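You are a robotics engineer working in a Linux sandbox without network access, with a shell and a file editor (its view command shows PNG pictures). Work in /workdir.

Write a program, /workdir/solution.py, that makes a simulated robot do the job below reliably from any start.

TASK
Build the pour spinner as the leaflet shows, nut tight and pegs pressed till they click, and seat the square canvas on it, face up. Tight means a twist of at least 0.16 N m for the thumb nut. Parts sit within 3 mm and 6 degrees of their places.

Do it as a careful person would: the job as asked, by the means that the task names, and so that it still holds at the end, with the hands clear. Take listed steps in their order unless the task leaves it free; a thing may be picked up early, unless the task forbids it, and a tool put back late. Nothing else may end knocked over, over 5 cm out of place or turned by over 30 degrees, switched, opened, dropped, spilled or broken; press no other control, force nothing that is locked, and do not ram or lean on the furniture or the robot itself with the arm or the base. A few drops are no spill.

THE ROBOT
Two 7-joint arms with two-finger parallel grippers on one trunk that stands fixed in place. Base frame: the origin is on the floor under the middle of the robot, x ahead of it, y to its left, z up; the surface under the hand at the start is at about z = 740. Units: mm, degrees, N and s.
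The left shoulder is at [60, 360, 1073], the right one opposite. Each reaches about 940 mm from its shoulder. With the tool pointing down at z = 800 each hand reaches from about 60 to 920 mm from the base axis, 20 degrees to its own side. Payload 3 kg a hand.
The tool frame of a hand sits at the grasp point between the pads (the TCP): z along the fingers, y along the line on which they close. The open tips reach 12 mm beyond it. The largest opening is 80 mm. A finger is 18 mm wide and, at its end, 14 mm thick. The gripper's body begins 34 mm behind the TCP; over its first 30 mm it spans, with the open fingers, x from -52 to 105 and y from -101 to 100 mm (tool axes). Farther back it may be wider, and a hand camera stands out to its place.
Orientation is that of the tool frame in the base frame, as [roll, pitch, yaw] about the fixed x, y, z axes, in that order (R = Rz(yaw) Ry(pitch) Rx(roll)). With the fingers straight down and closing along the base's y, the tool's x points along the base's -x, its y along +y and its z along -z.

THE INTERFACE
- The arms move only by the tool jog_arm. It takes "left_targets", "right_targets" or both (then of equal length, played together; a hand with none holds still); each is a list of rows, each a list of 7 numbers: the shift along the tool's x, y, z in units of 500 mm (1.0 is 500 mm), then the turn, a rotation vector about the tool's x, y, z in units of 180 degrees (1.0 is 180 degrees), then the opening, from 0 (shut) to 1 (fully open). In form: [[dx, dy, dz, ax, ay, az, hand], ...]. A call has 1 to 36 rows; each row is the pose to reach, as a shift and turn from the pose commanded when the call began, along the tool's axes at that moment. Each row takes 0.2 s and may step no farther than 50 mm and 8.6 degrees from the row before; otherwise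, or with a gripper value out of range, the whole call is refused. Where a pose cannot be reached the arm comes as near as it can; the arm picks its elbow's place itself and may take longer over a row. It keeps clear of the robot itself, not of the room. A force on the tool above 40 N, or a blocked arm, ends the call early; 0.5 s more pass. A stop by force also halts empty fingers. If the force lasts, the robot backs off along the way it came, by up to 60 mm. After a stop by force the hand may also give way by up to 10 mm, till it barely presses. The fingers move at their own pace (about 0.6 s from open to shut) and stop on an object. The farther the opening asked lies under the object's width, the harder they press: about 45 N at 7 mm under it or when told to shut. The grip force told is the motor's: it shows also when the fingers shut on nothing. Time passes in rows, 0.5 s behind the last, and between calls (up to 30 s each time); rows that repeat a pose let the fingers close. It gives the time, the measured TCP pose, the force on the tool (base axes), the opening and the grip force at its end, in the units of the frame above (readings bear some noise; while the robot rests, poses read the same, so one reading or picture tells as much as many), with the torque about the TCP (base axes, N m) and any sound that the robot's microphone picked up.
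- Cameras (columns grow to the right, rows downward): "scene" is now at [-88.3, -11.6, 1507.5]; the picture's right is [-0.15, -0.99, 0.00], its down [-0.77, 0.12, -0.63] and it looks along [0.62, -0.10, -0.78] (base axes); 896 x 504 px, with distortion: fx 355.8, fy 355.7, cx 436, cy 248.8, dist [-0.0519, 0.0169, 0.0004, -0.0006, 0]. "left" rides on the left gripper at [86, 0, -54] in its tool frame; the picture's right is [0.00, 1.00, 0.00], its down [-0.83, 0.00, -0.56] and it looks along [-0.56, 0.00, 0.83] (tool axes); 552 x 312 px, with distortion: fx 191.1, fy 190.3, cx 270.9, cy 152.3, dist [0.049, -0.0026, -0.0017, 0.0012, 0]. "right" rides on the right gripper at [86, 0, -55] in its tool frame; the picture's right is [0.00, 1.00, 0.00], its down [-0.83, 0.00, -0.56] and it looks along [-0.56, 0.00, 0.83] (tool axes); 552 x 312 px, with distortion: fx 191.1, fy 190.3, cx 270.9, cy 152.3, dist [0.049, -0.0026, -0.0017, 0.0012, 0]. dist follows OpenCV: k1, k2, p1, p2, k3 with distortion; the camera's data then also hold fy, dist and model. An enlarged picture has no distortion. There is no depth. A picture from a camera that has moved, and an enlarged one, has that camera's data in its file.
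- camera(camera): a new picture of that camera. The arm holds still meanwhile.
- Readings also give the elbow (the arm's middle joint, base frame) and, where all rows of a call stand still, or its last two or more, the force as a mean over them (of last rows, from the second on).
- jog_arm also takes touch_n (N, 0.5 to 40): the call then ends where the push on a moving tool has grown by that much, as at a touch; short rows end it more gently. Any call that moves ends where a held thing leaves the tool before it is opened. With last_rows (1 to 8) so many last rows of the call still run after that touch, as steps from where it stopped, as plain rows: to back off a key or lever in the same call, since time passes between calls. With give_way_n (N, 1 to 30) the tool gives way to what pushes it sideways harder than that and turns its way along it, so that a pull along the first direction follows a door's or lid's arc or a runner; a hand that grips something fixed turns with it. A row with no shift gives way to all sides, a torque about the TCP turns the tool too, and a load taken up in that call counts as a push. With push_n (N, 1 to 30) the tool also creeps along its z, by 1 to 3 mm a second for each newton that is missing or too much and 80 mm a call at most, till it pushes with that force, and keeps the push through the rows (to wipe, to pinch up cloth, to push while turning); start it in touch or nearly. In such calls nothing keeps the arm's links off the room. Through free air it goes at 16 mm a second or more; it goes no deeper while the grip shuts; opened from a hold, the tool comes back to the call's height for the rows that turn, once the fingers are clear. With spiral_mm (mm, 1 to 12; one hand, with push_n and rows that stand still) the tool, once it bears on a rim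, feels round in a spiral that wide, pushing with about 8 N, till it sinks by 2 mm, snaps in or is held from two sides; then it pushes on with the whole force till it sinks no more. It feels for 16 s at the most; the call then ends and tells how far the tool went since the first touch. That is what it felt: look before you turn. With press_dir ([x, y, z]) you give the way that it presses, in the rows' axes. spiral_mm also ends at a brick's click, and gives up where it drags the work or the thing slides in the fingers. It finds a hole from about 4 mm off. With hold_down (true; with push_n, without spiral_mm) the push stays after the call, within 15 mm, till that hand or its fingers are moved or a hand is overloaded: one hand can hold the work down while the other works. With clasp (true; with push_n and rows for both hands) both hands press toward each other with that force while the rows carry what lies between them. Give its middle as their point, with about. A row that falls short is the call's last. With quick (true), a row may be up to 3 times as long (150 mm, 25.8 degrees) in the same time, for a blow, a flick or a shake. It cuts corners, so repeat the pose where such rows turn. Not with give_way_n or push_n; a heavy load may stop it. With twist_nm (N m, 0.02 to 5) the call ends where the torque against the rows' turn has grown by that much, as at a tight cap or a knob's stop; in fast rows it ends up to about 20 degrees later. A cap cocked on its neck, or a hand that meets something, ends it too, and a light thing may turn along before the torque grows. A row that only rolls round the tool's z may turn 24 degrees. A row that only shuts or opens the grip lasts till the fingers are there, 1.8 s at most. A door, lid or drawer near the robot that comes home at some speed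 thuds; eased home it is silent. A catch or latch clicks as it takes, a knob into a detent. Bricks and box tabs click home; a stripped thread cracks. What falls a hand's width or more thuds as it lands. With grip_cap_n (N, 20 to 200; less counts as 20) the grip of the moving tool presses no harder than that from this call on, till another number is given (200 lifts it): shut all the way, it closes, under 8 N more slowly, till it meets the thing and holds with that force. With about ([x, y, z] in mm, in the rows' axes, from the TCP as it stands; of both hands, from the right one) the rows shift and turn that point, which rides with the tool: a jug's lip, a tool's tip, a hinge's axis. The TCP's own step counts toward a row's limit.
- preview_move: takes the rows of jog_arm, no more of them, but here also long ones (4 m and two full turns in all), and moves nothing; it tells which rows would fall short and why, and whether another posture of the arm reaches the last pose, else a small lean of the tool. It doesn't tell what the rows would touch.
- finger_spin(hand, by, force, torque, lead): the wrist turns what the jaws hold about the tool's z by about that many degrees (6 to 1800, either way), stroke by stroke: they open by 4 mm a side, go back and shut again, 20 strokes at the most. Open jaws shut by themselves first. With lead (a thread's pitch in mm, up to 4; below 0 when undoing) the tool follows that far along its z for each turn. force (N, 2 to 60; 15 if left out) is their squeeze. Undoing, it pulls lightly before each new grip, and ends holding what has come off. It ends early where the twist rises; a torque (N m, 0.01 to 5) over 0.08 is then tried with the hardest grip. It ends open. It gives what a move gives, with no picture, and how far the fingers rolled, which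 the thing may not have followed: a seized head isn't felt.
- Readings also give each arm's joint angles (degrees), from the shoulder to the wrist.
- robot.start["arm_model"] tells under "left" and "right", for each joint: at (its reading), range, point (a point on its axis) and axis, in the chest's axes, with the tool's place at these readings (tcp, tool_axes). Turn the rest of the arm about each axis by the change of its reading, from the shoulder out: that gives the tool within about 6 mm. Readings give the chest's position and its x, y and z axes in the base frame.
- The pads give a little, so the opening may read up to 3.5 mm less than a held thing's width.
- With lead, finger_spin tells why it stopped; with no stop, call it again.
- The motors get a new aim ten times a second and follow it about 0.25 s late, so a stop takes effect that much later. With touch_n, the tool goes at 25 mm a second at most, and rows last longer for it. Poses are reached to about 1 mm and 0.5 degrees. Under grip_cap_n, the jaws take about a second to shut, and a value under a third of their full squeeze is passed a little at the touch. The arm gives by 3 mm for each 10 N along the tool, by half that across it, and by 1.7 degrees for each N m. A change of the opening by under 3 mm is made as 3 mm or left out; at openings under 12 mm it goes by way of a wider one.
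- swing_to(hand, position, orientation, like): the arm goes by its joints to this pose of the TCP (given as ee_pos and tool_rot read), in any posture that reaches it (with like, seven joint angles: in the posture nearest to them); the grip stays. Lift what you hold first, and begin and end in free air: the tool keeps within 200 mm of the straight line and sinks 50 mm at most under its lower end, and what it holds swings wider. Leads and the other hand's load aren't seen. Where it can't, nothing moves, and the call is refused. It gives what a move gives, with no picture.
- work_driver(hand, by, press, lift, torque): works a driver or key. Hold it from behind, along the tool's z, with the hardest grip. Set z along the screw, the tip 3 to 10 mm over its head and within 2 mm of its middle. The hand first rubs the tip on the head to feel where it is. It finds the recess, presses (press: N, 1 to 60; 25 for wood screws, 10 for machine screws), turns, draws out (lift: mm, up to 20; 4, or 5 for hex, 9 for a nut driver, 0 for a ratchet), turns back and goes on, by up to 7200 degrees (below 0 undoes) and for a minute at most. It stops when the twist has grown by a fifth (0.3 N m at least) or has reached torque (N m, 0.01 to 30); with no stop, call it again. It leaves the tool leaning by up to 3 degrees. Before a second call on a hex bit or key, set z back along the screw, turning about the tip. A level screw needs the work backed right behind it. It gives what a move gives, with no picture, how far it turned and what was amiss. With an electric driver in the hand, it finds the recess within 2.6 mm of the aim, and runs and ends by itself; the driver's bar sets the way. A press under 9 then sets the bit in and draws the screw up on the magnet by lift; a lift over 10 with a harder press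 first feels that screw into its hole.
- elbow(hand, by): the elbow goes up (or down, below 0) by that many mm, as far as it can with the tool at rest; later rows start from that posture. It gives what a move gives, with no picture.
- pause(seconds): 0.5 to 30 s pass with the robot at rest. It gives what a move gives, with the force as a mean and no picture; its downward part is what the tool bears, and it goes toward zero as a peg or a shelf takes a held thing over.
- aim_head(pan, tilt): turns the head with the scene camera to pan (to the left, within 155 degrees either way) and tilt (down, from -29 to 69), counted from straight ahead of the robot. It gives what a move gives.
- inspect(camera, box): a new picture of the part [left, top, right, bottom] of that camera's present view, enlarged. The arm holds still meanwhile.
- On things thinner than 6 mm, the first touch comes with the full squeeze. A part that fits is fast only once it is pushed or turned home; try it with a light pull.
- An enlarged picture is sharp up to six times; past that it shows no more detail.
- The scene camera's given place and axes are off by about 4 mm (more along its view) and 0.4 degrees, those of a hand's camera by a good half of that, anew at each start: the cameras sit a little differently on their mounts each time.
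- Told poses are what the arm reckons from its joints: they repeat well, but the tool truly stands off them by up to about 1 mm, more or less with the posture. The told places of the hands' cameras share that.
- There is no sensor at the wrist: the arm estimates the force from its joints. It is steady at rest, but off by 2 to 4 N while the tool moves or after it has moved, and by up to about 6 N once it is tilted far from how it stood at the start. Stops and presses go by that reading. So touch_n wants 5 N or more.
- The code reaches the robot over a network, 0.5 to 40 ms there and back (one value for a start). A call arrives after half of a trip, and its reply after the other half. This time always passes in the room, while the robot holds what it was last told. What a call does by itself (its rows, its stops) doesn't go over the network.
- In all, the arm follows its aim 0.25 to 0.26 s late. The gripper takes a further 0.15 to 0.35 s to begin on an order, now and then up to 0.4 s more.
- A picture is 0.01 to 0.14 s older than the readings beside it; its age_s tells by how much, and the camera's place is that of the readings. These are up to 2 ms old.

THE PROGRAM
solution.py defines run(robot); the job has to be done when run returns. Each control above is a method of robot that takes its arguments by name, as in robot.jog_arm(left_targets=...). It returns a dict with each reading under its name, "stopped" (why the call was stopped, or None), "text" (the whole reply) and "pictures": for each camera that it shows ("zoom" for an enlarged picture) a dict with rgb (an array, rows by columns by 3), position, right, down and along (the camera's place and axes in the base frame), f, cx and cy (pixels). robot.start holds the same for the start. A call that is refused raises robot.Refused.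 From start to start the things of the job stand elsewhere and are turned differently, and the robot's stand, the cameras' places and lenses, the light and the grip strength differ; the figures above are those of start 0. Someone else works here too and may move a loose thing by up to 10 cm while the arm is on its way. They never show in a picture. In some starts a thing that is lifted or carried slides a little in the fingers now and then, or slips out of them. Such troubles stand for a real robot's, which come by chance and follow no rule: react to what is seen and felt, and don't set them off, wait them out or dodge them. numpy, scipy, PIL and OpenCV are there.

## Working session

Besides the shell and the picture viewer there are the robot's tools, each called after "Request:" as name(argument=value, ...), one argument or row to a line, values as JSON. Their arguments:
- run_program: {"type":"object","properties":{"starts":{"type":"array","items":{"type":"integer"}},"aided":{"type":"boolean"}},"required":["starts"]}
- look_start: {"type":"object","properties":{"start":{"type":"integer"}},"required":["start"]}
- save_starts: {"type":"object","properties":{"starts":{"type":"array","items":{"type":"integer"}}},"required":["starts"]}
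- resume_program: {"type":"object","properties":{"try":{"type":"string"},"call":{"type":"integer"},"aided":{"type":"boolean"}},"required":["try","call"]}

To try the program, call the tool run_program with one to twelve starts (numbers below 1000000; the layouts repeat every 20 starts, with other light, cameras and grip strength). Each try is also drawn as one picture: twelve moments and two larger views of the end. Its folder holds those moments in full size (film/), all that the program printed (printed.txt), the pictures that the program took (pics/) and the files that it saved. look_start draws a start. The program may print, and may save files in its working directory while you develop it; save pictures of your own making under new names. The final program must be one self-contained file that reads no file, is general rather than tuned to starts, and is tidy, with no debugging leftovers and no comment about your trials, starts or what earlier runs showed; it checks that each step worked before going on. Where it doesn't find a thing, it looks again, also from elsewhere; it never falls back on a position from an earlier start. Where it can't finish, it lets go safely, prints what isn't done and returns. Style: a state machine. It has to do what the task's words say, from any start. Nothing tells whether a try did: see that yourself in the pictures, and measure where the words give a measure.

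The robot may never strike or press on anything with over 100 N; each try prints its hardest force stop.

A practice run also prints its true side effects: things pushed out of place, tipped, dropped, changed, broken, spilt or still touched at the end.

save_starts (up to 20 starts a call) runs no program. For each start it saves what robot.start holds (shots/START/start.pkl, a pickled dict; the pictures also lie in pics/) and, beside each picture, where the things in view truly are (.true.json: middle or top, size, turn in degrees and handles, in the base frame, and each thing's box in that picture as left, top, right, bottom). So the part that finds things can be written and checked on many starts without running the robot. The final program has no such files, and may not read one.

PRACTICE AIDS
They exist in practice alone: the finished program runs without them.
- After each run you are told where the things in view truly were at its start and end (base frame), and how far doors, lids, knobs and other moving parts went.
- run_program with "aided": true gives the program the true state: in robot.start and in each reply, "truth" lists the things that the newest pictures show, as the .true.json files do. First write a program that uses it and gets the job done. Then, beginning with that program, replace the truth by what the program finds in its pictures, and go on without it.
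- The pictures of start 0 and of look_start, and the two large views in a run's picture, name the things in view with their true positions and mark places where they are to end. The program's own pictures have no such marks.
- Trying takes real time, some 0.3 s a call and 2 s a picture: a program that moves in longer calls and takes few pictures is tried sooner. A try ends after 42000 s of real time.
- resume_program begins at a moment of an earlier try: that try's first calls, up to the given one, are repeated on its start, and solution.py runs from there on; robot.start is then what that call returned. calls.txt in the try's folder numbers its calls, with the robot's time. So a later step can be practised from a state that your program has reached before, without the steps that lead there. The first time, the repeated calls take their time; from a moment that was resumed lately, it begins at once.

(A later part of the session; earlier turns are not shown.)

```bash
cd /workdir && cat src/40_view.py src/45_fit.py src/46_bulk.py
```

```text
# ------------------------------------------------------------------ pictures

COLOURS = {
    "bench": lambda green, red, light: (np.abs(green) < 0.055) & (red > -0.13) & (red < 0.2),
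    "lit": lambda green, red, light: light > -0.55,
    "base": lambda green, red, light: (green < -0.055) & (np.abs(red) < 0.35) & (light < -0.3),
    "ring": lambda green, red, light: (abs(green + 0.135) < 0.085) & (abs(red - 0.155) < 0.145),
    "hub": lambda green, red, light: (abs(green + 0.155) < 0.095) & (abs(red + 0.075) < 0.125),
    "blue arm": lambda green, red, light: red < -0.55,
    "orange arm": lambda green, red, light: (red > 0.75) & (green > -0.28 * red) & (green < 0.06 * red),
    "nut": lambda green, red, light: (red > 0.4) & (green > 0.07 * red),
    "peg": lambda green, red, light: (red > 0.45) & (green < -0.33 * red),
    "canvas": lambda green, red, light: (green < -0.055) & (np.abs(red - 0.1) < 0.15) & (light > -0.25),
}
GREY_KINDS = ("ring", "hub", "canvas")


def camera_pose(picture):
    axes = np.column_stack([picture["right"], picture["down"], picture["along"]])
    return Pose(picture["position"], turn(turn_of(axes)))


class View:
    """A picture with its camera; cover is a shape, in the base frame, that blocks part of the sight."""

    def __init__(self, picture, pose=None, bench_tint=None, cover=None):
        self.picture = picture
        self.rgb = np.asarray(picture["rgb"])
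        self.height, self.width = self.rgb.shape[:2]
        self.pose = pose or camera_pose(picture)
        self.bench_tint = bench_tint
        self.cover = cover or Shape()
        self.masks = {}

    def project(self, points):
        q = self.pose.inv()(points)
        depth = np.maximum(q[..., 2], 1e-3)
        x, y = (q[..., 0] / depth).clip(-2.5, 2.5), (q[..., 1] / depth).clip(-2.5, 2.5)
        if self.picture.get("dist") is not None:
            k1, k2, p1, p2, k3 = self.picture["dist"]
            r2 = np.minimum(x * x + y * y, 4)
            gain = 1 + r2 * (k1 + r2 * (k2 + r2 * k3))
            x, y = (x * gain + 2 * p1 * x * y + p2 * (r2 + 2 * x * x),
                    y * gain + p1 * (r2 + 2 * y * y) + 2 * p2 * x * y)
        f = self.picture["f"]
        return np.stack([x * f + self.picture["cx"], y * self.picture.get("fy", f) + self.picture["cy"]], -1)

    def inside(self, uv, border=2):
        u, v = uv[..., 0], uv[..., 1]
        return (u >= border) & (v >= border) & (u < self.width - 1 - border) & (v < self.height - 1 - border)

    def scale(self, point):
        """Pixels per mm at a point."""
        return self.picture["f"] / max(self.pose.inv()(point)[2], 20)

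    def box(self, points, margin):
        """The box to enlarge so as to show the points with a margin in mm."""
        uv = self.project(points).clip(0, (self.width, self.height))
        size = vec(self.width, self.height)
        extent = np.ptp(uv, axis=0) + 2 * margin * self.scale(np.mean(points, axis=0))
        half = size * np.clip((extent / size).max(), 1 / 6, 0.95) / 2
        middle = np.clip((uv.min(0) + uv.max(0)) / 2, half, size - half)
        return [int(value) for value in (*(middle - half), *(middle + half))]

    @staticmethod
    def sample(image, uv):
        return cv2.remap(image, uv.astype(np.float32), None, cv2.INTER_LINEAR, borderMode=cv2.BORDER_REPLICATE)

    @cached_property
    def smooth(self):
        return cv2.GaussianBlur(self.rgb.astype(np.float32), (0, 0), 0.9)

    @cached_property
    def grain(self):
        """The change of colour per pixel below which an edge is taken for noise."""
        slope = np.linalg.norm(self.smooth[::3, 2:] - self.smooth[::3, :-2], axis=2) / 2
        return max(1.5, 2.0 * float(np.median(slope)))

    @cached_property
    def tint(self):
        """Per pixel: green against magenta, red against blue, and the log of the brightness."""
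        r, g, b = np.moveaxis(np.log(self.smooth + 8), -1, 0)
        return np.dstack([g - (r + b) / 2, r - b, (r + g + b) / 3])

    def mask(self, kind):
        """The pixels that have the colour of a kind of thing, judged against the bench's colour."""
        if kind not in self.masks:
            self.masks[kind] = np.uint8(COLOURS[kind](*np.moveaxis(self.tint - self.bench_tint, -1, 0)))
        return self.masks[kind]

    def shows(self, kind, points):
        """Which of the points have the colour of a kind of thing in the picture."""
        uv = self.project(points)
        shown = self.inside(uv)
        columns, rows = np.round(uv * shown[:, None]).astype(int).T
        return shown & (self.mask(kind)[rows, columns] > 0)

    def sees(self, points):
        return self.inside(self.project(points), 4) & ~self.cover.hides(points, self.pose.p, -0.8)

    def on_plane(self, uv, z):
        """Where the ray through a pixel meets the height z."""
        f = self.picture["f"]
        lens = np.array([[f, 0, self.picture["cx"]], [0, self.picture.get("fy", f), self.picture["cy"]], [0, 0, 1]])
        dist = self.picture.get("dist")
        x, y = cv2.undistortPoints(vec(*uv)[None, None], lens, None if dist is None else vec(*dist)).ravel()
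        ray = self.pose.R @ vec(x, y, 1)
        return self.pose.p + ray * (z - self.pose.p[2]) / min(ray[2], -1e-3)

    def plan(self, image, points):
        """The image laid out over a grid of points, and which of them the picture covers."""
        uv = self.project(points)
        return self.sample(image.astype(np.float32), uv), self.inside(uv)

    def silhouette(self, shape, pose, corner, zoom, size):
        """The shape's filled outline in a window of the picture."""
        image = np.zeros((size, size), np.uint8)
        uv = np.round((self.project(pose(shape.corners)) - corner) * zoom * 16).astype(np.int32)
        for hull in np.split(uv, np.cumsum([len(corners) for corners in shape.hulls])[:-1]):
            cv2.fillConvexPoly(image, cv2.convexHull(hull), 1, shift=4)
        return image


# ------------------------------------------------------------------ fitting shapes to pictures

Fit = namedtuple("Fit", "pose score edges", defaults=[1])

# How far a fit may stray from its guess: mm along and degrees about three axes.
ON_SUPPORT = (20, 20, 0.3, 0.01, 0.01, 20)
ROUND_ON_SUPPORT = (20, 20, 0.3, 0.01, 0.01, 0.01)
ANYWHERE = (20, 20, 20, 20, 20, 20)
UNTURNED = (20, 20, 20, 0.01, 0.01, 0.01)
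ON_PIN = (0.5, 0.5, 5, 1, 1, 10)


def match_edges(shape, pose, view, reach):
    """Pairs the shape's visible edges with edges in the picture, within reach mm.

    Gives for each sample its place, the direction across the edge, the pixels
    per mm, the miss in pixels and whether an edge was found at all.
    """
    points, tangents = shape.outline(pose.inv()(view.pose.p))
    points, tangents = pose(points), tangents @ pose.R.T
    shown = view.sees(points)
    points, tangents = points[shown], tangents[shown]
    if not len(points):
        return points, points, np.zeros(0), np.zeros(0), np.zeros(0, bool)
    uv = view.project(points)
    along = unit(view.project(points + 0.05 * tangents) - uv)
    normal = along[:, ::-1] * (-1, 1)
    across = unit(np.cross(points - view.pose.p, tangents))
    scale = np.sum((view.project(points + 0.05 * across) - uv) * normal, axis=1) / 0.05

    span = max(3, round(reach * float(np.median(np.abs(scale)))))
    steps = np.arange(-span - 2, span + 3)
    lines = uv[:, None] + steps[None, :, None] * normal[:, None]
    profile = sum(view.sample(view.smooth, lines + slide * along[:, None]) for slide in (-2, 0, 2)) / 3
    slope = np.linalg.norm(profile[:, 2:] - profile[:, :-2], axis=2) / 2
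    before, here, after = slope[:, :-2], slope[:, 1:-1], slope[:, 2:]
    peak = (here >= before) & (here > after) & (here > view.grain)
    offset = steps[2:-2] + 0.5 * (before - after) / np.minimum(before - 2 * here + after, -1e-6)
    merit = peak * np.sqrt(here) * np.exp(-1.5 * (steps[2:-2] / span) ** 2)
    best = np.arange(len(points)), merit.argmax(1)
    return points, across, scale, offset[best], peak[best]


def refine(shape, guess, views, freedom, axes=np.eye(3), reach=3.0):
    """Moves a guessed pose till the shape's edges lie on those of the pictures.

    The score is the share of its visible edges that then do.
    """
    pose, strayed, stiffness = guess, np.zeros(6), 1 / vec(*freedom) ** 2
    for reach in [reach] + list(np.geomspace(reach, 0.4, 6)):
        points, across, scale, miss, found = map(
            np.concatenate, zip(*(match_edges(shape, pose, view, reach) for view in views)))
        if found.sum() < 20:
            return Fit(guess, 0.0)
        pivot = pose(shape.middle)
        J = np.hstack([across @ axes, np.radians(np.cross(points - pivot, across) @ axes)]) * scale[:, None]
        J, miss, scale = J[found], miss[found], np.abs(scale[found])
        step = np.zeros(6)
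        for _ in range(6):
            weight = 1 / (1 + ((miss - J @ step) / np.maximum(reach * scale / 3, 1)) ** 2) ** 2
            weight /= (3 + reach * scale) ** 2
            step = np.linalg.solve(J.T @ (J * weight[:, None]) + np.diag(stiffness),
                                   J.T @ (weight * miss) - stiffness * strayed)
        strayed += step
        pose = pose.turned(turn(axes @ step[3:]), pivot).shifted(axes @ step[:3])
    on_edge = np.abs(miss - J @ step) < np.maximum(0.35 * scale, 1.2)
    return Fit(pose, float(on_edge.sum() / len(found)), len(found))


def best_fit(fits):
    """Among fits that score alike, the one that accounts for more edges wins."""
    return max(fits, key=lambda fit: fit.score + 0.15 * math.log(fit.edges), default=Fit(None, 0.0))


def refine_any(shape, guesses, views, freedom, enough=1.0, **options):
    """The best fit from several guesses. One that scores enough ends the search."""
    fits = []
    for guess in guesses:
        fits.append(refine(shape, guess, views, freedom, **options))
        if fits[-1].score > enough:
            break
    return best_fit(fits)


def around(pose, spread):
    return [pose.shifted((*by, 0)) for by in product((0, -spread, spread), repeat=2)]


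def colour_hits(view, kind, pose):
    """For each point of a part that is in sight, whether it shows in the part's colour."""
    points = pose(SHAPES[kind].cloud)
    points = points[view.sees(points)]
    return np.any([view.shows(kind, points + view.pose.R @ (*by, 0)) for by in product((-1.5, 1.5), repeat=2)], axis=0)


def colour_share(view, kind, pose):
    hits = colour_hits(view, kind, pose)
    return float(hits.sum() / max(len(hits), 10))


def resting_turns(kind):
    """The ways in which a part can lie on a flat top."""
    flips = {
        "ring": [((0, 0, 0), 1), ((0, 90, 0), 180)],
        "nut": [((0, 0, 0), 1), ((0, 90, 0), 360), ((0, 180, 0), 1)],
        "peg": [((0, 0, 0), 1), ((0, 90, 0), 360), ((0, 138, 0), 360)],
        "hub": [((0, 0, 0), 90), ((0, 90, 0), 360), ((0, 180, 0), 90)],
    }.get(kind, [((0, 0, 0), 180), ((90, 0, 0), 360), ((133, 0, 0), 360)])
    step = 4 if kind in ARMS else 10
    return [[turn(UP * yaw) @ turn(flip) for yaw in range(0, period, step)] for flip, period in flips]


def centroid(mask):
    return vec(columns.mean(), rows.mean()) if len(rows) else vec(*mask.shape) / 2


def guess_from_blob(view, kind, blob, support):
    """Resting poses whose outlines cover a blob best, as fits scored by their overlap."""
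    shape, size = SHAPES[kind], 96
    middle = centroid(blob)
    zoom = size / (2.4 * np.linalg.norm(np.argwhere(blob)[:, ::-1] - middle, axis=1).max())
    corner = middle - size / 2 / zoom
    window = cv2.warpAffine(blob, np.array([[zoom, 0, -corner[0] * zoom], [0, zoom, -corner[1] * zoom]]), (size, size))
    guesses = []
    for turns in resting_turns(kind):
        height = support - ((shape.corners - shape.middle) @ turns[0][2]).min()
        fits = []
        for R in turns:
            aim = middle
            for _ in range(2):
                pose = Pose(view.on_plane(aim, height) - R @ shape.middle, R)
                drawn = view.silhouette(shape, pose, corner, zoom, size)
                aim = aim + (size / 2 - centroid(drawn)) / zoom
            fits.append(Fit(pose, np.sum(drawn & window) / max(np.sum(drawn | window), 1)))
        guesses += [fit for k, fit in enumerate(fits)
                    if fit.score >= max(fits[k - 1].score, fits[(k + 1) % len(fits)].score)]
    return sorted(guesses, key=lambda fit: -fit.score)[:8]


def blobs(view, kind, support):
    """Outlines of the patches in a part's colour. Grey ones are also taken without what is as dark as the base."""
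    scale = view.scale(view.on_plane((view.width / 2, view.height / 2), support))
    for mask in [view.mask(kind)] + [view.mask(kind) & view.mask("lit")] * (kind in GREY_KINDS):
        for operation, mm in ((cv2.MORPH_CLOSE, 1.0), (cv2.MORPH_OPEN, 1.5)):
            side = 2 * max(1, round(mm * scale)) + 1
            mask = cv2.morphologyEx(mask, operation, cv2.getStructuringElement(cv2.MORPH_ELLIPSE, (side, side)))
        yield from cv2.findContours(mask, cv2.RETR_EXTERNAL, cv2.CHAIN_APPROX_SIMPLE)[0]


def find_parts(view, kind, support, wanted):
    """All parts of a kind that lie on the height support in a picture, at places that wanted accepts."""
    shape, found = SHAPES[kind], []
    extent = np.sort(np.ptp(shape.corners, axis=0))
    for contour in blobs(view, kind, support):
        place = view.on_plane(contour[:, 0].mean(0), support + extent[0] / 2)
        area = cv2.contourArea(contour) / view.scale(place) ** 2
        if not (wanted(place) and 0.4 * extent[0] < area / extent[2] < 2.5 * extent[1]):
            continue
        blob = cv2.drawContours(np.zeros((view.height, view.width), np.uint8), [contour], 0, 1, -1)
        guesses = guess_from_blob(view, kind, blob, support)
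        fits = []
        for guess in guesses:
            if guess.score > max(0.6, guesses[0].score - 0.12):
                fit = refine(shape, guess.pose, [view], ON_SUPPORT)
                fits.append(fit._replace(score=(fit.score + guess.score) / 2))
        found.append(best_fit(fits))
    return sorted((fit for fit in found if fit.score > 0.6), key=lambda fit: -fit.score)


PLAN_START, PLAN_END, PLAN_CELL = vec(200, -760), vec(1100, 560), 4.0


def plan_grid(z, cell=PLAN_CELL):
    """Points over the part of the bench that the arms work on."""
    x, y = np.meshgrid(*(np.arange(start, end, cell) for start, end in zip(PLAN_START, PLAN_END)), indexing="ij")
    return np.dstack([x, y, np.full(x.shape, float(z))])


def match_footprint(inner, outer, grid, depth, yaws):
    """Where a flat footprint is best filled by the plan inner and bordered by the plan outer.

    depth(x, y) tells how far outside the footprint a point lies.
    """
    x, y = np.mgrid[-60:61, -60:61] * PLAN_CELL
    fits = []
    for yaw in yaws:
        cosine, sine, _ = heading(yaw)
        outside = depth(x * cosine + y * sine, y * cosine - x * sine)
        core, rim = ((outside > low) & (outside < high) for low, high in ((-30, 0), (0, 14)))
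        score = sum(cv2.filter2D(image, -1, kernel / kernel.sum(), borderType=cv2.BORDER_CONSTANT)
                    for image, kernel in ((inner, core), (outer, rim))) / 2
        fits.append(Fit(level(grid.reshape(-1, 3)[score.argmax()], yaw), float(score.max())))
    return best_fit(fits)


def find_flat(view, kind, foot):
    """The base or the canvas in a wide picture, standing on the height foot."""
    top, depth, yaws = {
        "base": (DISC_RIM, lambda x, y: np.hypot(x, y) - 71, [0]),
        "canvas": (CANVAS_THICKNESS, lambda x, y: np.maximum(abs(x), abs(y)) - CANVAS_HALF - 2, range(-45, 45, 3)),
    }[kind]
    grid = plan_grid(foot + top / 2)
    inner, outer = (np.multiply(*view.plan(view.mask(name), grid)) for name in (kind, "bench"))
    match = match_footprint(inner, outer, grid, depth, yaws)
    fit = refine_any(SHAPES[kind], around(match.pose.at_height(foot), 8), [view], ON_SUPPORT, reach=6)
    return Fit(fit.pose, match.score)


def carve_heights(views, bench):
    """Over each cell of the plan, the lowest height at which some picture sees through to the bench."""
    grid = plan_grid(bench)
    heights = np.full(grid.shape[:2], 270.0, np.float32)
    for view in views:
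        bare = cv2.morphologyEx(view.mask("bench"), cv2.MORPH_OPEN, np.ones((3, 3), np.uint8))
        for height in range(0, 270, 6):
            free, shown = view.plan(bare, grid + UP * height)
            heights[shown & (free > 0.5) & (heights > height)] = height
    return heights


def find_leaflet(heights, base):
    """The leaflet that stands behind the base, from the bench that it hides."""
    grid = plan_grid(base.p[2])
    behind = (grid[..., 0] > base.p[0] + 100) & (grid[..., 0] < base.p[0] + 260)
    behind &= np.abs(grid[..., 1] - base.p[1]) < 340
    hidden, bare = (np.float32(behind & cells) for cells in (heights > 0, heights == 0))
    return match_footprint(hidden, bare, grid, lambda x, y: np.where(x < 50, np.maximum(-x, abs(y) - 210), 99),
                           range(-10, 11))



class Bulk:
    """Where, in a box of space, several pictures agree on a part's colour. It finds a part however it lies.

    A picture speaks against the cells through which it sees the bare bench, and says
    nothing where it looks at the shape lookalikes.
    """

    def __init__(self, views, kind, lookalikes, low, high, cell):
        self.views, self.shape, self.low, self.cell = views, SHAPES[kind], low, cell
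        self.grid = np.stack(np.meshgrid(*(np.arange(*ends, cell) for ends in zip(low, high)), indexing="ij"), -1)
        points = self.grid.reshape(-1, 3)
        votes = np.zeros(len(points))
        for view in views:
            eye, coloured = view.pose.p, view.shows(kind, points)
            if kind in GREY_KINDS:
                coloured &= view.shows("lit", points)
            hits = points[coloured]
            coloured[coloured] = view.sees(hits) & ~lookalikes.hides(3 * hits - 2 * eye, eye, -3)
            votes += coloured - 2.0 * view.shows("bench", points)
        self.votes = votes.reshape(self.grid.shape[:3])

    def clumps(self, possible):
        """The middles of the clumps that could be the part, the likeliest first."""
        agreed = self.votes >= 2
        agreed[agreed] = possible(self.grid[agreed])
        labels, _ = ndimage.label(agreed)
        labels, points, weights = labels[agreed], self.grid[agreed], (self.votes[agreed] - 1) ** 2
        totals = np.bincount(labels, weights, minlength=1)
        return [np.average(points[labels == label], 0, weights[labels == label])
                for label in np.argsort(-totals) if totals[label] * self.cell ** 3 > 60 * self.shape.radius]

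    def fillings(self, middle, count=300):
        """Poses near a point in which the part fills the bulk, the best first."""
        random, shape = np.random.default_rng(0), self.shape
        field = ndimage.gaussian_filter(self.votes.clip(-2, None), 1.0)
        points = random.choice(shape.cloud, 150) - shape.middle
        places, merits = np.tile(middle, (count, 1)), np.full(count, -math.inf)
        turns = Rotation.from_quat(random.normal(size=(count, 4))).as_matrix()
        for spread in np.geomspace(0.5, 0.02, 80):
            new_places = places + random.normal(size=(count, 3)) * spread * shape.radius / 2
            new_turns = Rotation.from_rotvec(random.normal(size=(count, 3)) * spread).as_matrix() @ turns
            cells = (points @ new_turns.transpose(0, 2, 1) + new_places[:, None] - self.low) / self.cell
            new_merits = ndimage.map_coordinates(field, np.moveaxis(cells, -1, 0), order=1, cval=-2).mean(1)
            better = new_merits > merits
            places[better], turns[better], merits[better] = new_places[better], new_turns[better], new_merits[better]
        return [Pose(places[k] - turns[k] @ shape.middle, turns[k]) for k in np.argsort(-merits)]

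    def fit(self, middle):
        fit = refine_any(self.shape, self.fillings(middle)[:40], self.views, ANYWHERE, reach=2 * self.cell)
        return refine_any(self.shape, around(fit.pose, 2 * self.cell), self.views, ANYWHERE)
```

```bash
cd /workdir && cat src/50_arm.py src/55_bench.py
```

```text
# ------------------------------------------------------------------ the robot

BENCH_GUESS, WIDE_OPEN = 740.0, 80.0


class Trouble(Exception):
    """A step did not work out."""


class Eye:
    """A camera. It learns the bench's colour from its first wide picture."""

    def __init__(self, robot, name):
        self.robot, self.name = robot, name
        self.lens = robot.start["pictures"][name]
        self.bench_tint = None

    def look_wide(self):
        self.lens = self.robot.camera(camera=self.name)["pictures"][self.name]
        view = self.view_of(self.lens)
        if self.bench_tint is None:
            tints, shown = view.plan(view.tint, plan_grid(BENCH_GUESS)[25:125, 70:270])
            self.bench_tint = view.bench_tint = np.median(tints[shown], axis=0)
        return view

    def look_at(self, points, margin):
        box = View(self.lens, self.camera).box(points, margin)
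        return self.view_of(self.robot.inspect(camera=self.name, box=box)["pictures"]["zoom"])


class Head(Eye):
    def __init__(self, robot):
        super().__init__(robot, "scene")
        self.correction = Pose()

    @property
    def camera(self):
        return self.correction @ camera_pose(self.lens)

    def view_of(self, picture):
        return View(picture, self.correction @ camera_pose(picture), self.bench_tint)

    def agree(self, seen, known):
        """Corrects the camera's place by a thing whose pose a hand has measured."""
        self.correction = known @ seen.inv() @ self.correction


class Arm(Eye):
    """One arm with its gripper and camera. Its aim is the pose last commanded, its pose the one measured."""

    def __init__(self, robot, name):
        super().__init__(robot, name)
        chest = Pose(robot.start["chest position"], turn(turn_of(np.transpose(robot.start["chest axes"]))))
        self.chain = Chain(robot.start["arm_model"][name], chest)
        self.held_width, self.heard = None, ""
        self.read(robot.start)
        self.aim, self.opening = self.pose, WIDE_OPEN
        self.mount = self.pose.inv() @ camera_pose(self.lens)
        self.calibrated = False
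        self.parking = Pose(self.chain.shoulder * (1, 1.4, 1) + (330, 0, 0), fingers_down(0))

    def read(self, reply):
        position, angles, force, moment, joints, self.width = (
            reply[f"{self.name}_{key}"] for key in ("ee_pos", "tool_rot", "ft_force", "moment", "joint angles", "width"))
        self.pose = Pose(position, Rotation.from_euler("xyz", angles, degrees=True).as_matrix())
        self.force, self.moment, self.joints = vec(*force), vec(*moment), vec(*joints)
        self.stopped, self.fell_short = reply["stopped"], "out of reach" in reply["text"]
        self.heard += reply["text"]

    def command(self, control, **arguments):
        """Runs one of the robot's own routines on this arm."""
        self.read(getattr(self.robot, control)(hand=self.name, **arguments))
        self.aim = self.pose

    def jog(self, poses, openings=None, **options):
        openings = [self.opening] * len(poses) if openings is None else openings
        steps = [self.aim.inv() @ pose for pose in poses]
        rows = [[float(value) for value in (*step.p / 500, *turn_of(step.R) / 180, opening / WIDE_OPEN)]
                for step, opening in zip(steps, openings)]
        self.read(self.robot.jog_arm(**{f"{self.name}_targets": rows}, **options))
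        self.aim = self.pose if self.stopped or self.fell_short else poses[-1]
        self.opening = openings[-1]
        if self.held_width and (self.width < self.held_width - 8 or "left the tool" in (self.stopped or "")):
            self.held_width = None
            raise Trouble("the part slipped out of the fingers")

    def follow(self, path, step, swing=8.0, **options):
        """Goes straight through poses, step mm or swing degrees a row, till the end or a stop."""
        poses = [self.aim]
        for pose in path:
            last = poses[-1]
            distance, angle = last.gap(pose)
            count = max(1, math.ceil(max(distance / step, angle / swing)))
            poses += [last.toward(pose, k / count) for k in range(1, count + 1)]
        batch = []
        for pose, following in zip(poses[1:], poses[2:] + [None]):
            batch.append(pose)
            if following is None or len(batch) == 36 or self.aim.gap(following)[1] > 120:
                self.jog(batch, **options)
                batch = []
                if self.stopped:
                    break

    def move(self, *path, step=40.0):
        self.follow(path, step)
        if self.stopped or self.pose.gap(path[-1])[0] > 10:
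            raise Trouble(f"the {self.name} arm did not get through: {self.stopped or 'out of reach'}")

    def feel(self, *path, step=3.0, force=6):
        """Moves gently till it touches something. Tells how far from the end that was."""
        self.follow(path, step, swing=2.0, touch_n=force)
        return self.pose.gap(path[-1])[0]

    def home_in(self, pose, point, tolerance):
        """Comes straight down onto a pose. The joints stick, so a miss at a point of the tool takes a new approach."""
        aim = pose
        self.move(aim.raised(6), step=10)
        for _ in range(4):
            self.jog([aim.raised(rise) for rise in (6, 6, 5, 4, 3, 2, 1, 0, 0)])
            miss = (pose(point) - self.pose(point)) * (1, 1, 0)
            if norm(miss) < tolerance:
                break
            aim = aim.shifted(0.8 * miss)

    def rub(self, radius):
        """Bears lightly on a rim and circles outward, so that the held part catches in its hole."""
        start = self.aim.raised(-1.5)
        self.jog([start.shifted(radius * share * heading(1200 * share)) for share in np.linspace(0, 1, 36)])
        self.jog([Pose(self.pose.p, start.R)])

    def grip(self, narrowest, widest):
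        self.jog([self.aim], [0])
        if not narrowest < self.width < widest:
            raise Trouble("the fingers did not close on the part")
        self.held_width = self.width

    def open(self, opening, rows=1):
        openings = np.linspace(min(self.width, opening), opening, rows + 1)[1:].clip(0, WIDE_OPEN)
        self.held_width = None
        self.jog([self.aim] * rows, openings)

    def settle(self):
        """Comes to rest in free air, where the measured pose tells what is commanded."""
        self.read(self.robot.pause(seconds=0.5))
        distance, angle = self.aim.gap(self.pose)
        self.aim = self.aim.toward(self.pose, 1.0 if distance > 1.5 or angle > 0.6 else 0.6)

    def straighten(self):
        """High over the bench: returns to the arm's natural posture if it has drifted from it."""
        natural = self.chain.follow(self.chain.zero, self.aim)
        if natural and np.abs(natural[-1] - self.joints).max() > 25:
            self.command("swing_to", position=self.aim.p.tolist(), like=natural[-1].tolist(),
                         orientation=Rotation.from_matrix(self.aim.R).as_euler("xyz", degrees=True).tolist())

    @property
    def camera(self):
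        return self.pose @ self.mount

    def view_of(self, picture):
        self.pose = Pose(self.pose.p, camera_pose(picture).R @ self.mount.R.T)
        fingers = Shape()
        for box in finger_boxes(self.width):
            fingers.block(*box, edges="")
        return View(picture, self.camera, self.bench_tint, Shape().add(fingers, self.pose))

    def calibrate(self):
        """Corrects the camera's place on the hand by where it sees the finger pads."""
        pads = pads_shape(self.width)
        view = View(self.look_at(self.pose(pads.points), 10).picture, self.mount)
        fit = refine_any(pads, map(Pose, product((0, -5, 5), repeat=3)), [view], UNTURNED, enough=0.9)
        if fit.score > 0.8:
            self.mount, self.calibrated = fit.pose.inv() @ self.mount, True


# ------------------------------------------------------------------ what stands on the bench

TERRAIN_CELL = PLAN_CELL / 2

# What it costs a plan to have no more than so many mm of room round the hand.
ROOM_COSTS = {22: 0.0, 14: 0.5, 8: 2.0, 4: 6.0, 2: 14.0}


class Thing:
    """A stray part lies askew or in a tight place, and has to be laid out in the open before it is fitted."""

    def __init__(self, kind, pose, stray=False):
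        self.kind, self.shape, self.pose, self.stray = kind, SHAPES[kind], pose, stray

    @property
    def corners(self):
        return self.pose(self.shape.corners)

    @property
    def middle(self):
        return self.pose(self.shape.middle)


def shape_of(things, frame=Pose()):
    """Several things as one shape in a frame."""
    shape = Shape()
    for thing in things:
        shape.add(thing.shape, frame.inv() @ thing.pose)
    return shape


def cells_of(points):
    last = (PLAN_END - PLAN_START) / TERRAIN_CELL - 1
    return np.clip(np.round((points[:, :2] - PLAN_START) / TERRAIN_CELL), 0, last).astype(np.int32)


def widen(heights, margin):
    side = 2 * round(margin / TERRAIN_CELL) + 1
    return cv2.dilate(heights, cv2.getStructuringElement(cv2.MORPH_ELLIPSE, (side, side)))


def heights_with(heights, things):
    for thing in things:
        for corners in map(thing.pose, thing.shape.hulls):
            outline = cv2.convexHull(np.ascontiguousarray(cells_of(corners)[:, ::-1]))
            heights = np.maximum(heights, cv2.fillConvexPoly(np.zeros_like(heights), outline, corners[:, 2].max()))
    return heights


class Terrain:
    """A map of the heights to keep above."""

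    def __init__(self, heights):
        self.widened = {0: heights}

    def lift(self, points, margin):
        """How far the points must rise to be over all that lies within margin mm of them."""
        if margin not in self.widened:
            self.widened[margin] = widen(self.widened[0], margin)
        return float((self.widened[margin][tuple(cells_of(points).T)] - points[:, 2]).max())

    def crowding(self, points):
        return next((cost for margin, cost in ROOM_COSTS.items() if self.lift(points, margin) <= 0), math.inf)


class Bench:
    """The base, the parts fitted to it, the loose parts and all else that is in the way."""

    def __init__(self, base):
        self.base, self.rest, self.leaflet = Thing("base", base), None, None
        self.z = base.p[2]
        self.grid = plan_grid(self.z, TERRAIN_CELL)
        self.clutter = np.float32(self.grid[..., 2])
        self.fitted, self.loose = [], []

    @property
    def fixtures(self):
        return [thing for thing in (self.base, self.rest) if thing]

    @property
    def cross(self):
        return [thing for thing in self.fitted if thing.kind in ARMS]

    def stock(self, kind):
        return [thing for thing in self.loose if thing.kind == kind]

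    def set_clutter(self, carved):
        """Keeps those carved heights that no known thing accounts for, and adds the leaflet's slope."""
        heights = cv2.resize(carved, self.clutter.shape[::-1], interpolation=cv2.INTER_NEAREST)
        known = widen(heights_with(np.zeros_like(heights), self.fixtures + self.loose), 14) > 0
        heights[self.grid[..., 0] < self.base.pose.p[0] - 270] = 0
        count, labels = cv2.connectedComponents(np.uint8(heights > 0))
        explained, unexplained = (np.bincount(labels[(heights > 20) & cells], minlength=count)
                                  for cells in (known, ~known))
        foreign = unexplained > np.maximum(40, 0.3 * explained)
        heights = np.where(foreign[labels] & ~known, np.maximum(heights, 25), 0)
        depth, across, _ = np.moveaxis(self.leaflet.pose.inv()(self.grid), -1, 0)
        heights[(depth > -12) & (np.abs(across) < LEAFLET_HALF_WIDTH + 20)] = 0
        board = (depth > -3) & (np.abs(across) < LEAFLET_HALF_WIDTH + 6)
        heights[board] = np.minimum(12 + depth[board] / math.tan(math.radians(LEAFLET_LEAN)), 270)
        self.clutter = np.float32(self.z + heights)

    def lookalikes(self, kind):
        """The known things that a picture could mistake for a loose part of a kind."""
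        alike = [thing for thing in self.fitted if thing.kind == kind or {thing.kind, kind} <= set(GREY_KINDS)]
        return shape_of([self.leaflet] + alike + self.stock("canvas") * (kind in ("ring", "hub")))

    def vacant(self, points):
        """Which of the points no known thing takes up."""
        taken = shape_of(self.fixtures + self.fitted + self.loose).contains(points, 2)
        return ~taken & (points[:, 2] > self.z) & ~self.leaflet.shape.contains(self.leaflet.pose.inv()(points), 8)

    def move_base(self, place):
        by = (place - self.base.pose.p) * (1, 1, 0)
        for thing in [self.base] + self.fitted:
            thing.pose = thing.pose.shifted(by)

    def rides(self, thing):
        """Whether a loose part lies up on the spinner."""
        offset = thing.middle - self.base.pose.p
        return thing.kind != "canvas" and offset[2] > SPINDLE_FOOT + 4 and norm(offset[:2]) < STUD_REACH + 15

    def spin(self, degrees):
        riders = [thing for thing in self.loose if self.rides(thing) and thing.middle[2] > self.z + SEATS["peg"]]
        for thing in self.fitted + riders:
            thing.pose = thing.pose.turned(turn(UP * degrees), self.base.pose.p)

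    def terrain(self, without=None, also=()):
        things = [thing for thing in self.fixtures + self.fitted + self.loose if thing is not without]
        return Terrain(heights_with(self.clutter, things + list(also)))

    def ground(self, without):
        """The terrain less the cross and the canvas, under which a small part passes."""
        low = [thing for thing in self.loose if thing is not without and thing.kind != "canvas"]
        return Terrain(heights_with(self.clutter, self.fixtures + low))

    def room(self, terrain):
        """Over each cell, how far it is to the nearest thing; below zero within a thing."""
        free = terrain.widened[0] < self.z + 1
        return TERRAIN_CELL * (ndimage.distance_transform_edt(free) - ndimage.distance_transform_edt(~free))

    def free_spots(self, terrain, shoulder):
        """The roomiest places, clear of the spinner, at a handy distance from a shoulder."""
        from_base, from_shoulder = (np.linalg.norm((self.grid - point)[..., :2], axis=2)
                                    for point in (self.base.pose.p, shoulder))
        merit = np.minimum(self.room(terrain), from_base - 125).clip(None, 85)
        merit -= 0.12 * np.abs(from_shoulder - 540) + 0.06 * from_base
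        ahead = self.grid[..., 0] - self.base.pose.p[0]
        merit[(ahead < -290) | (ahead > 60)] = -math.inf
        spots = []
        for _ in range(7):
            spots.append(self.grid.reshape(-1, 3)[merit.argmax()])
            merit[np.linalg.norm(self.grid - spots[-1], axis=2) < 70] = -math.inf
        return spots
```

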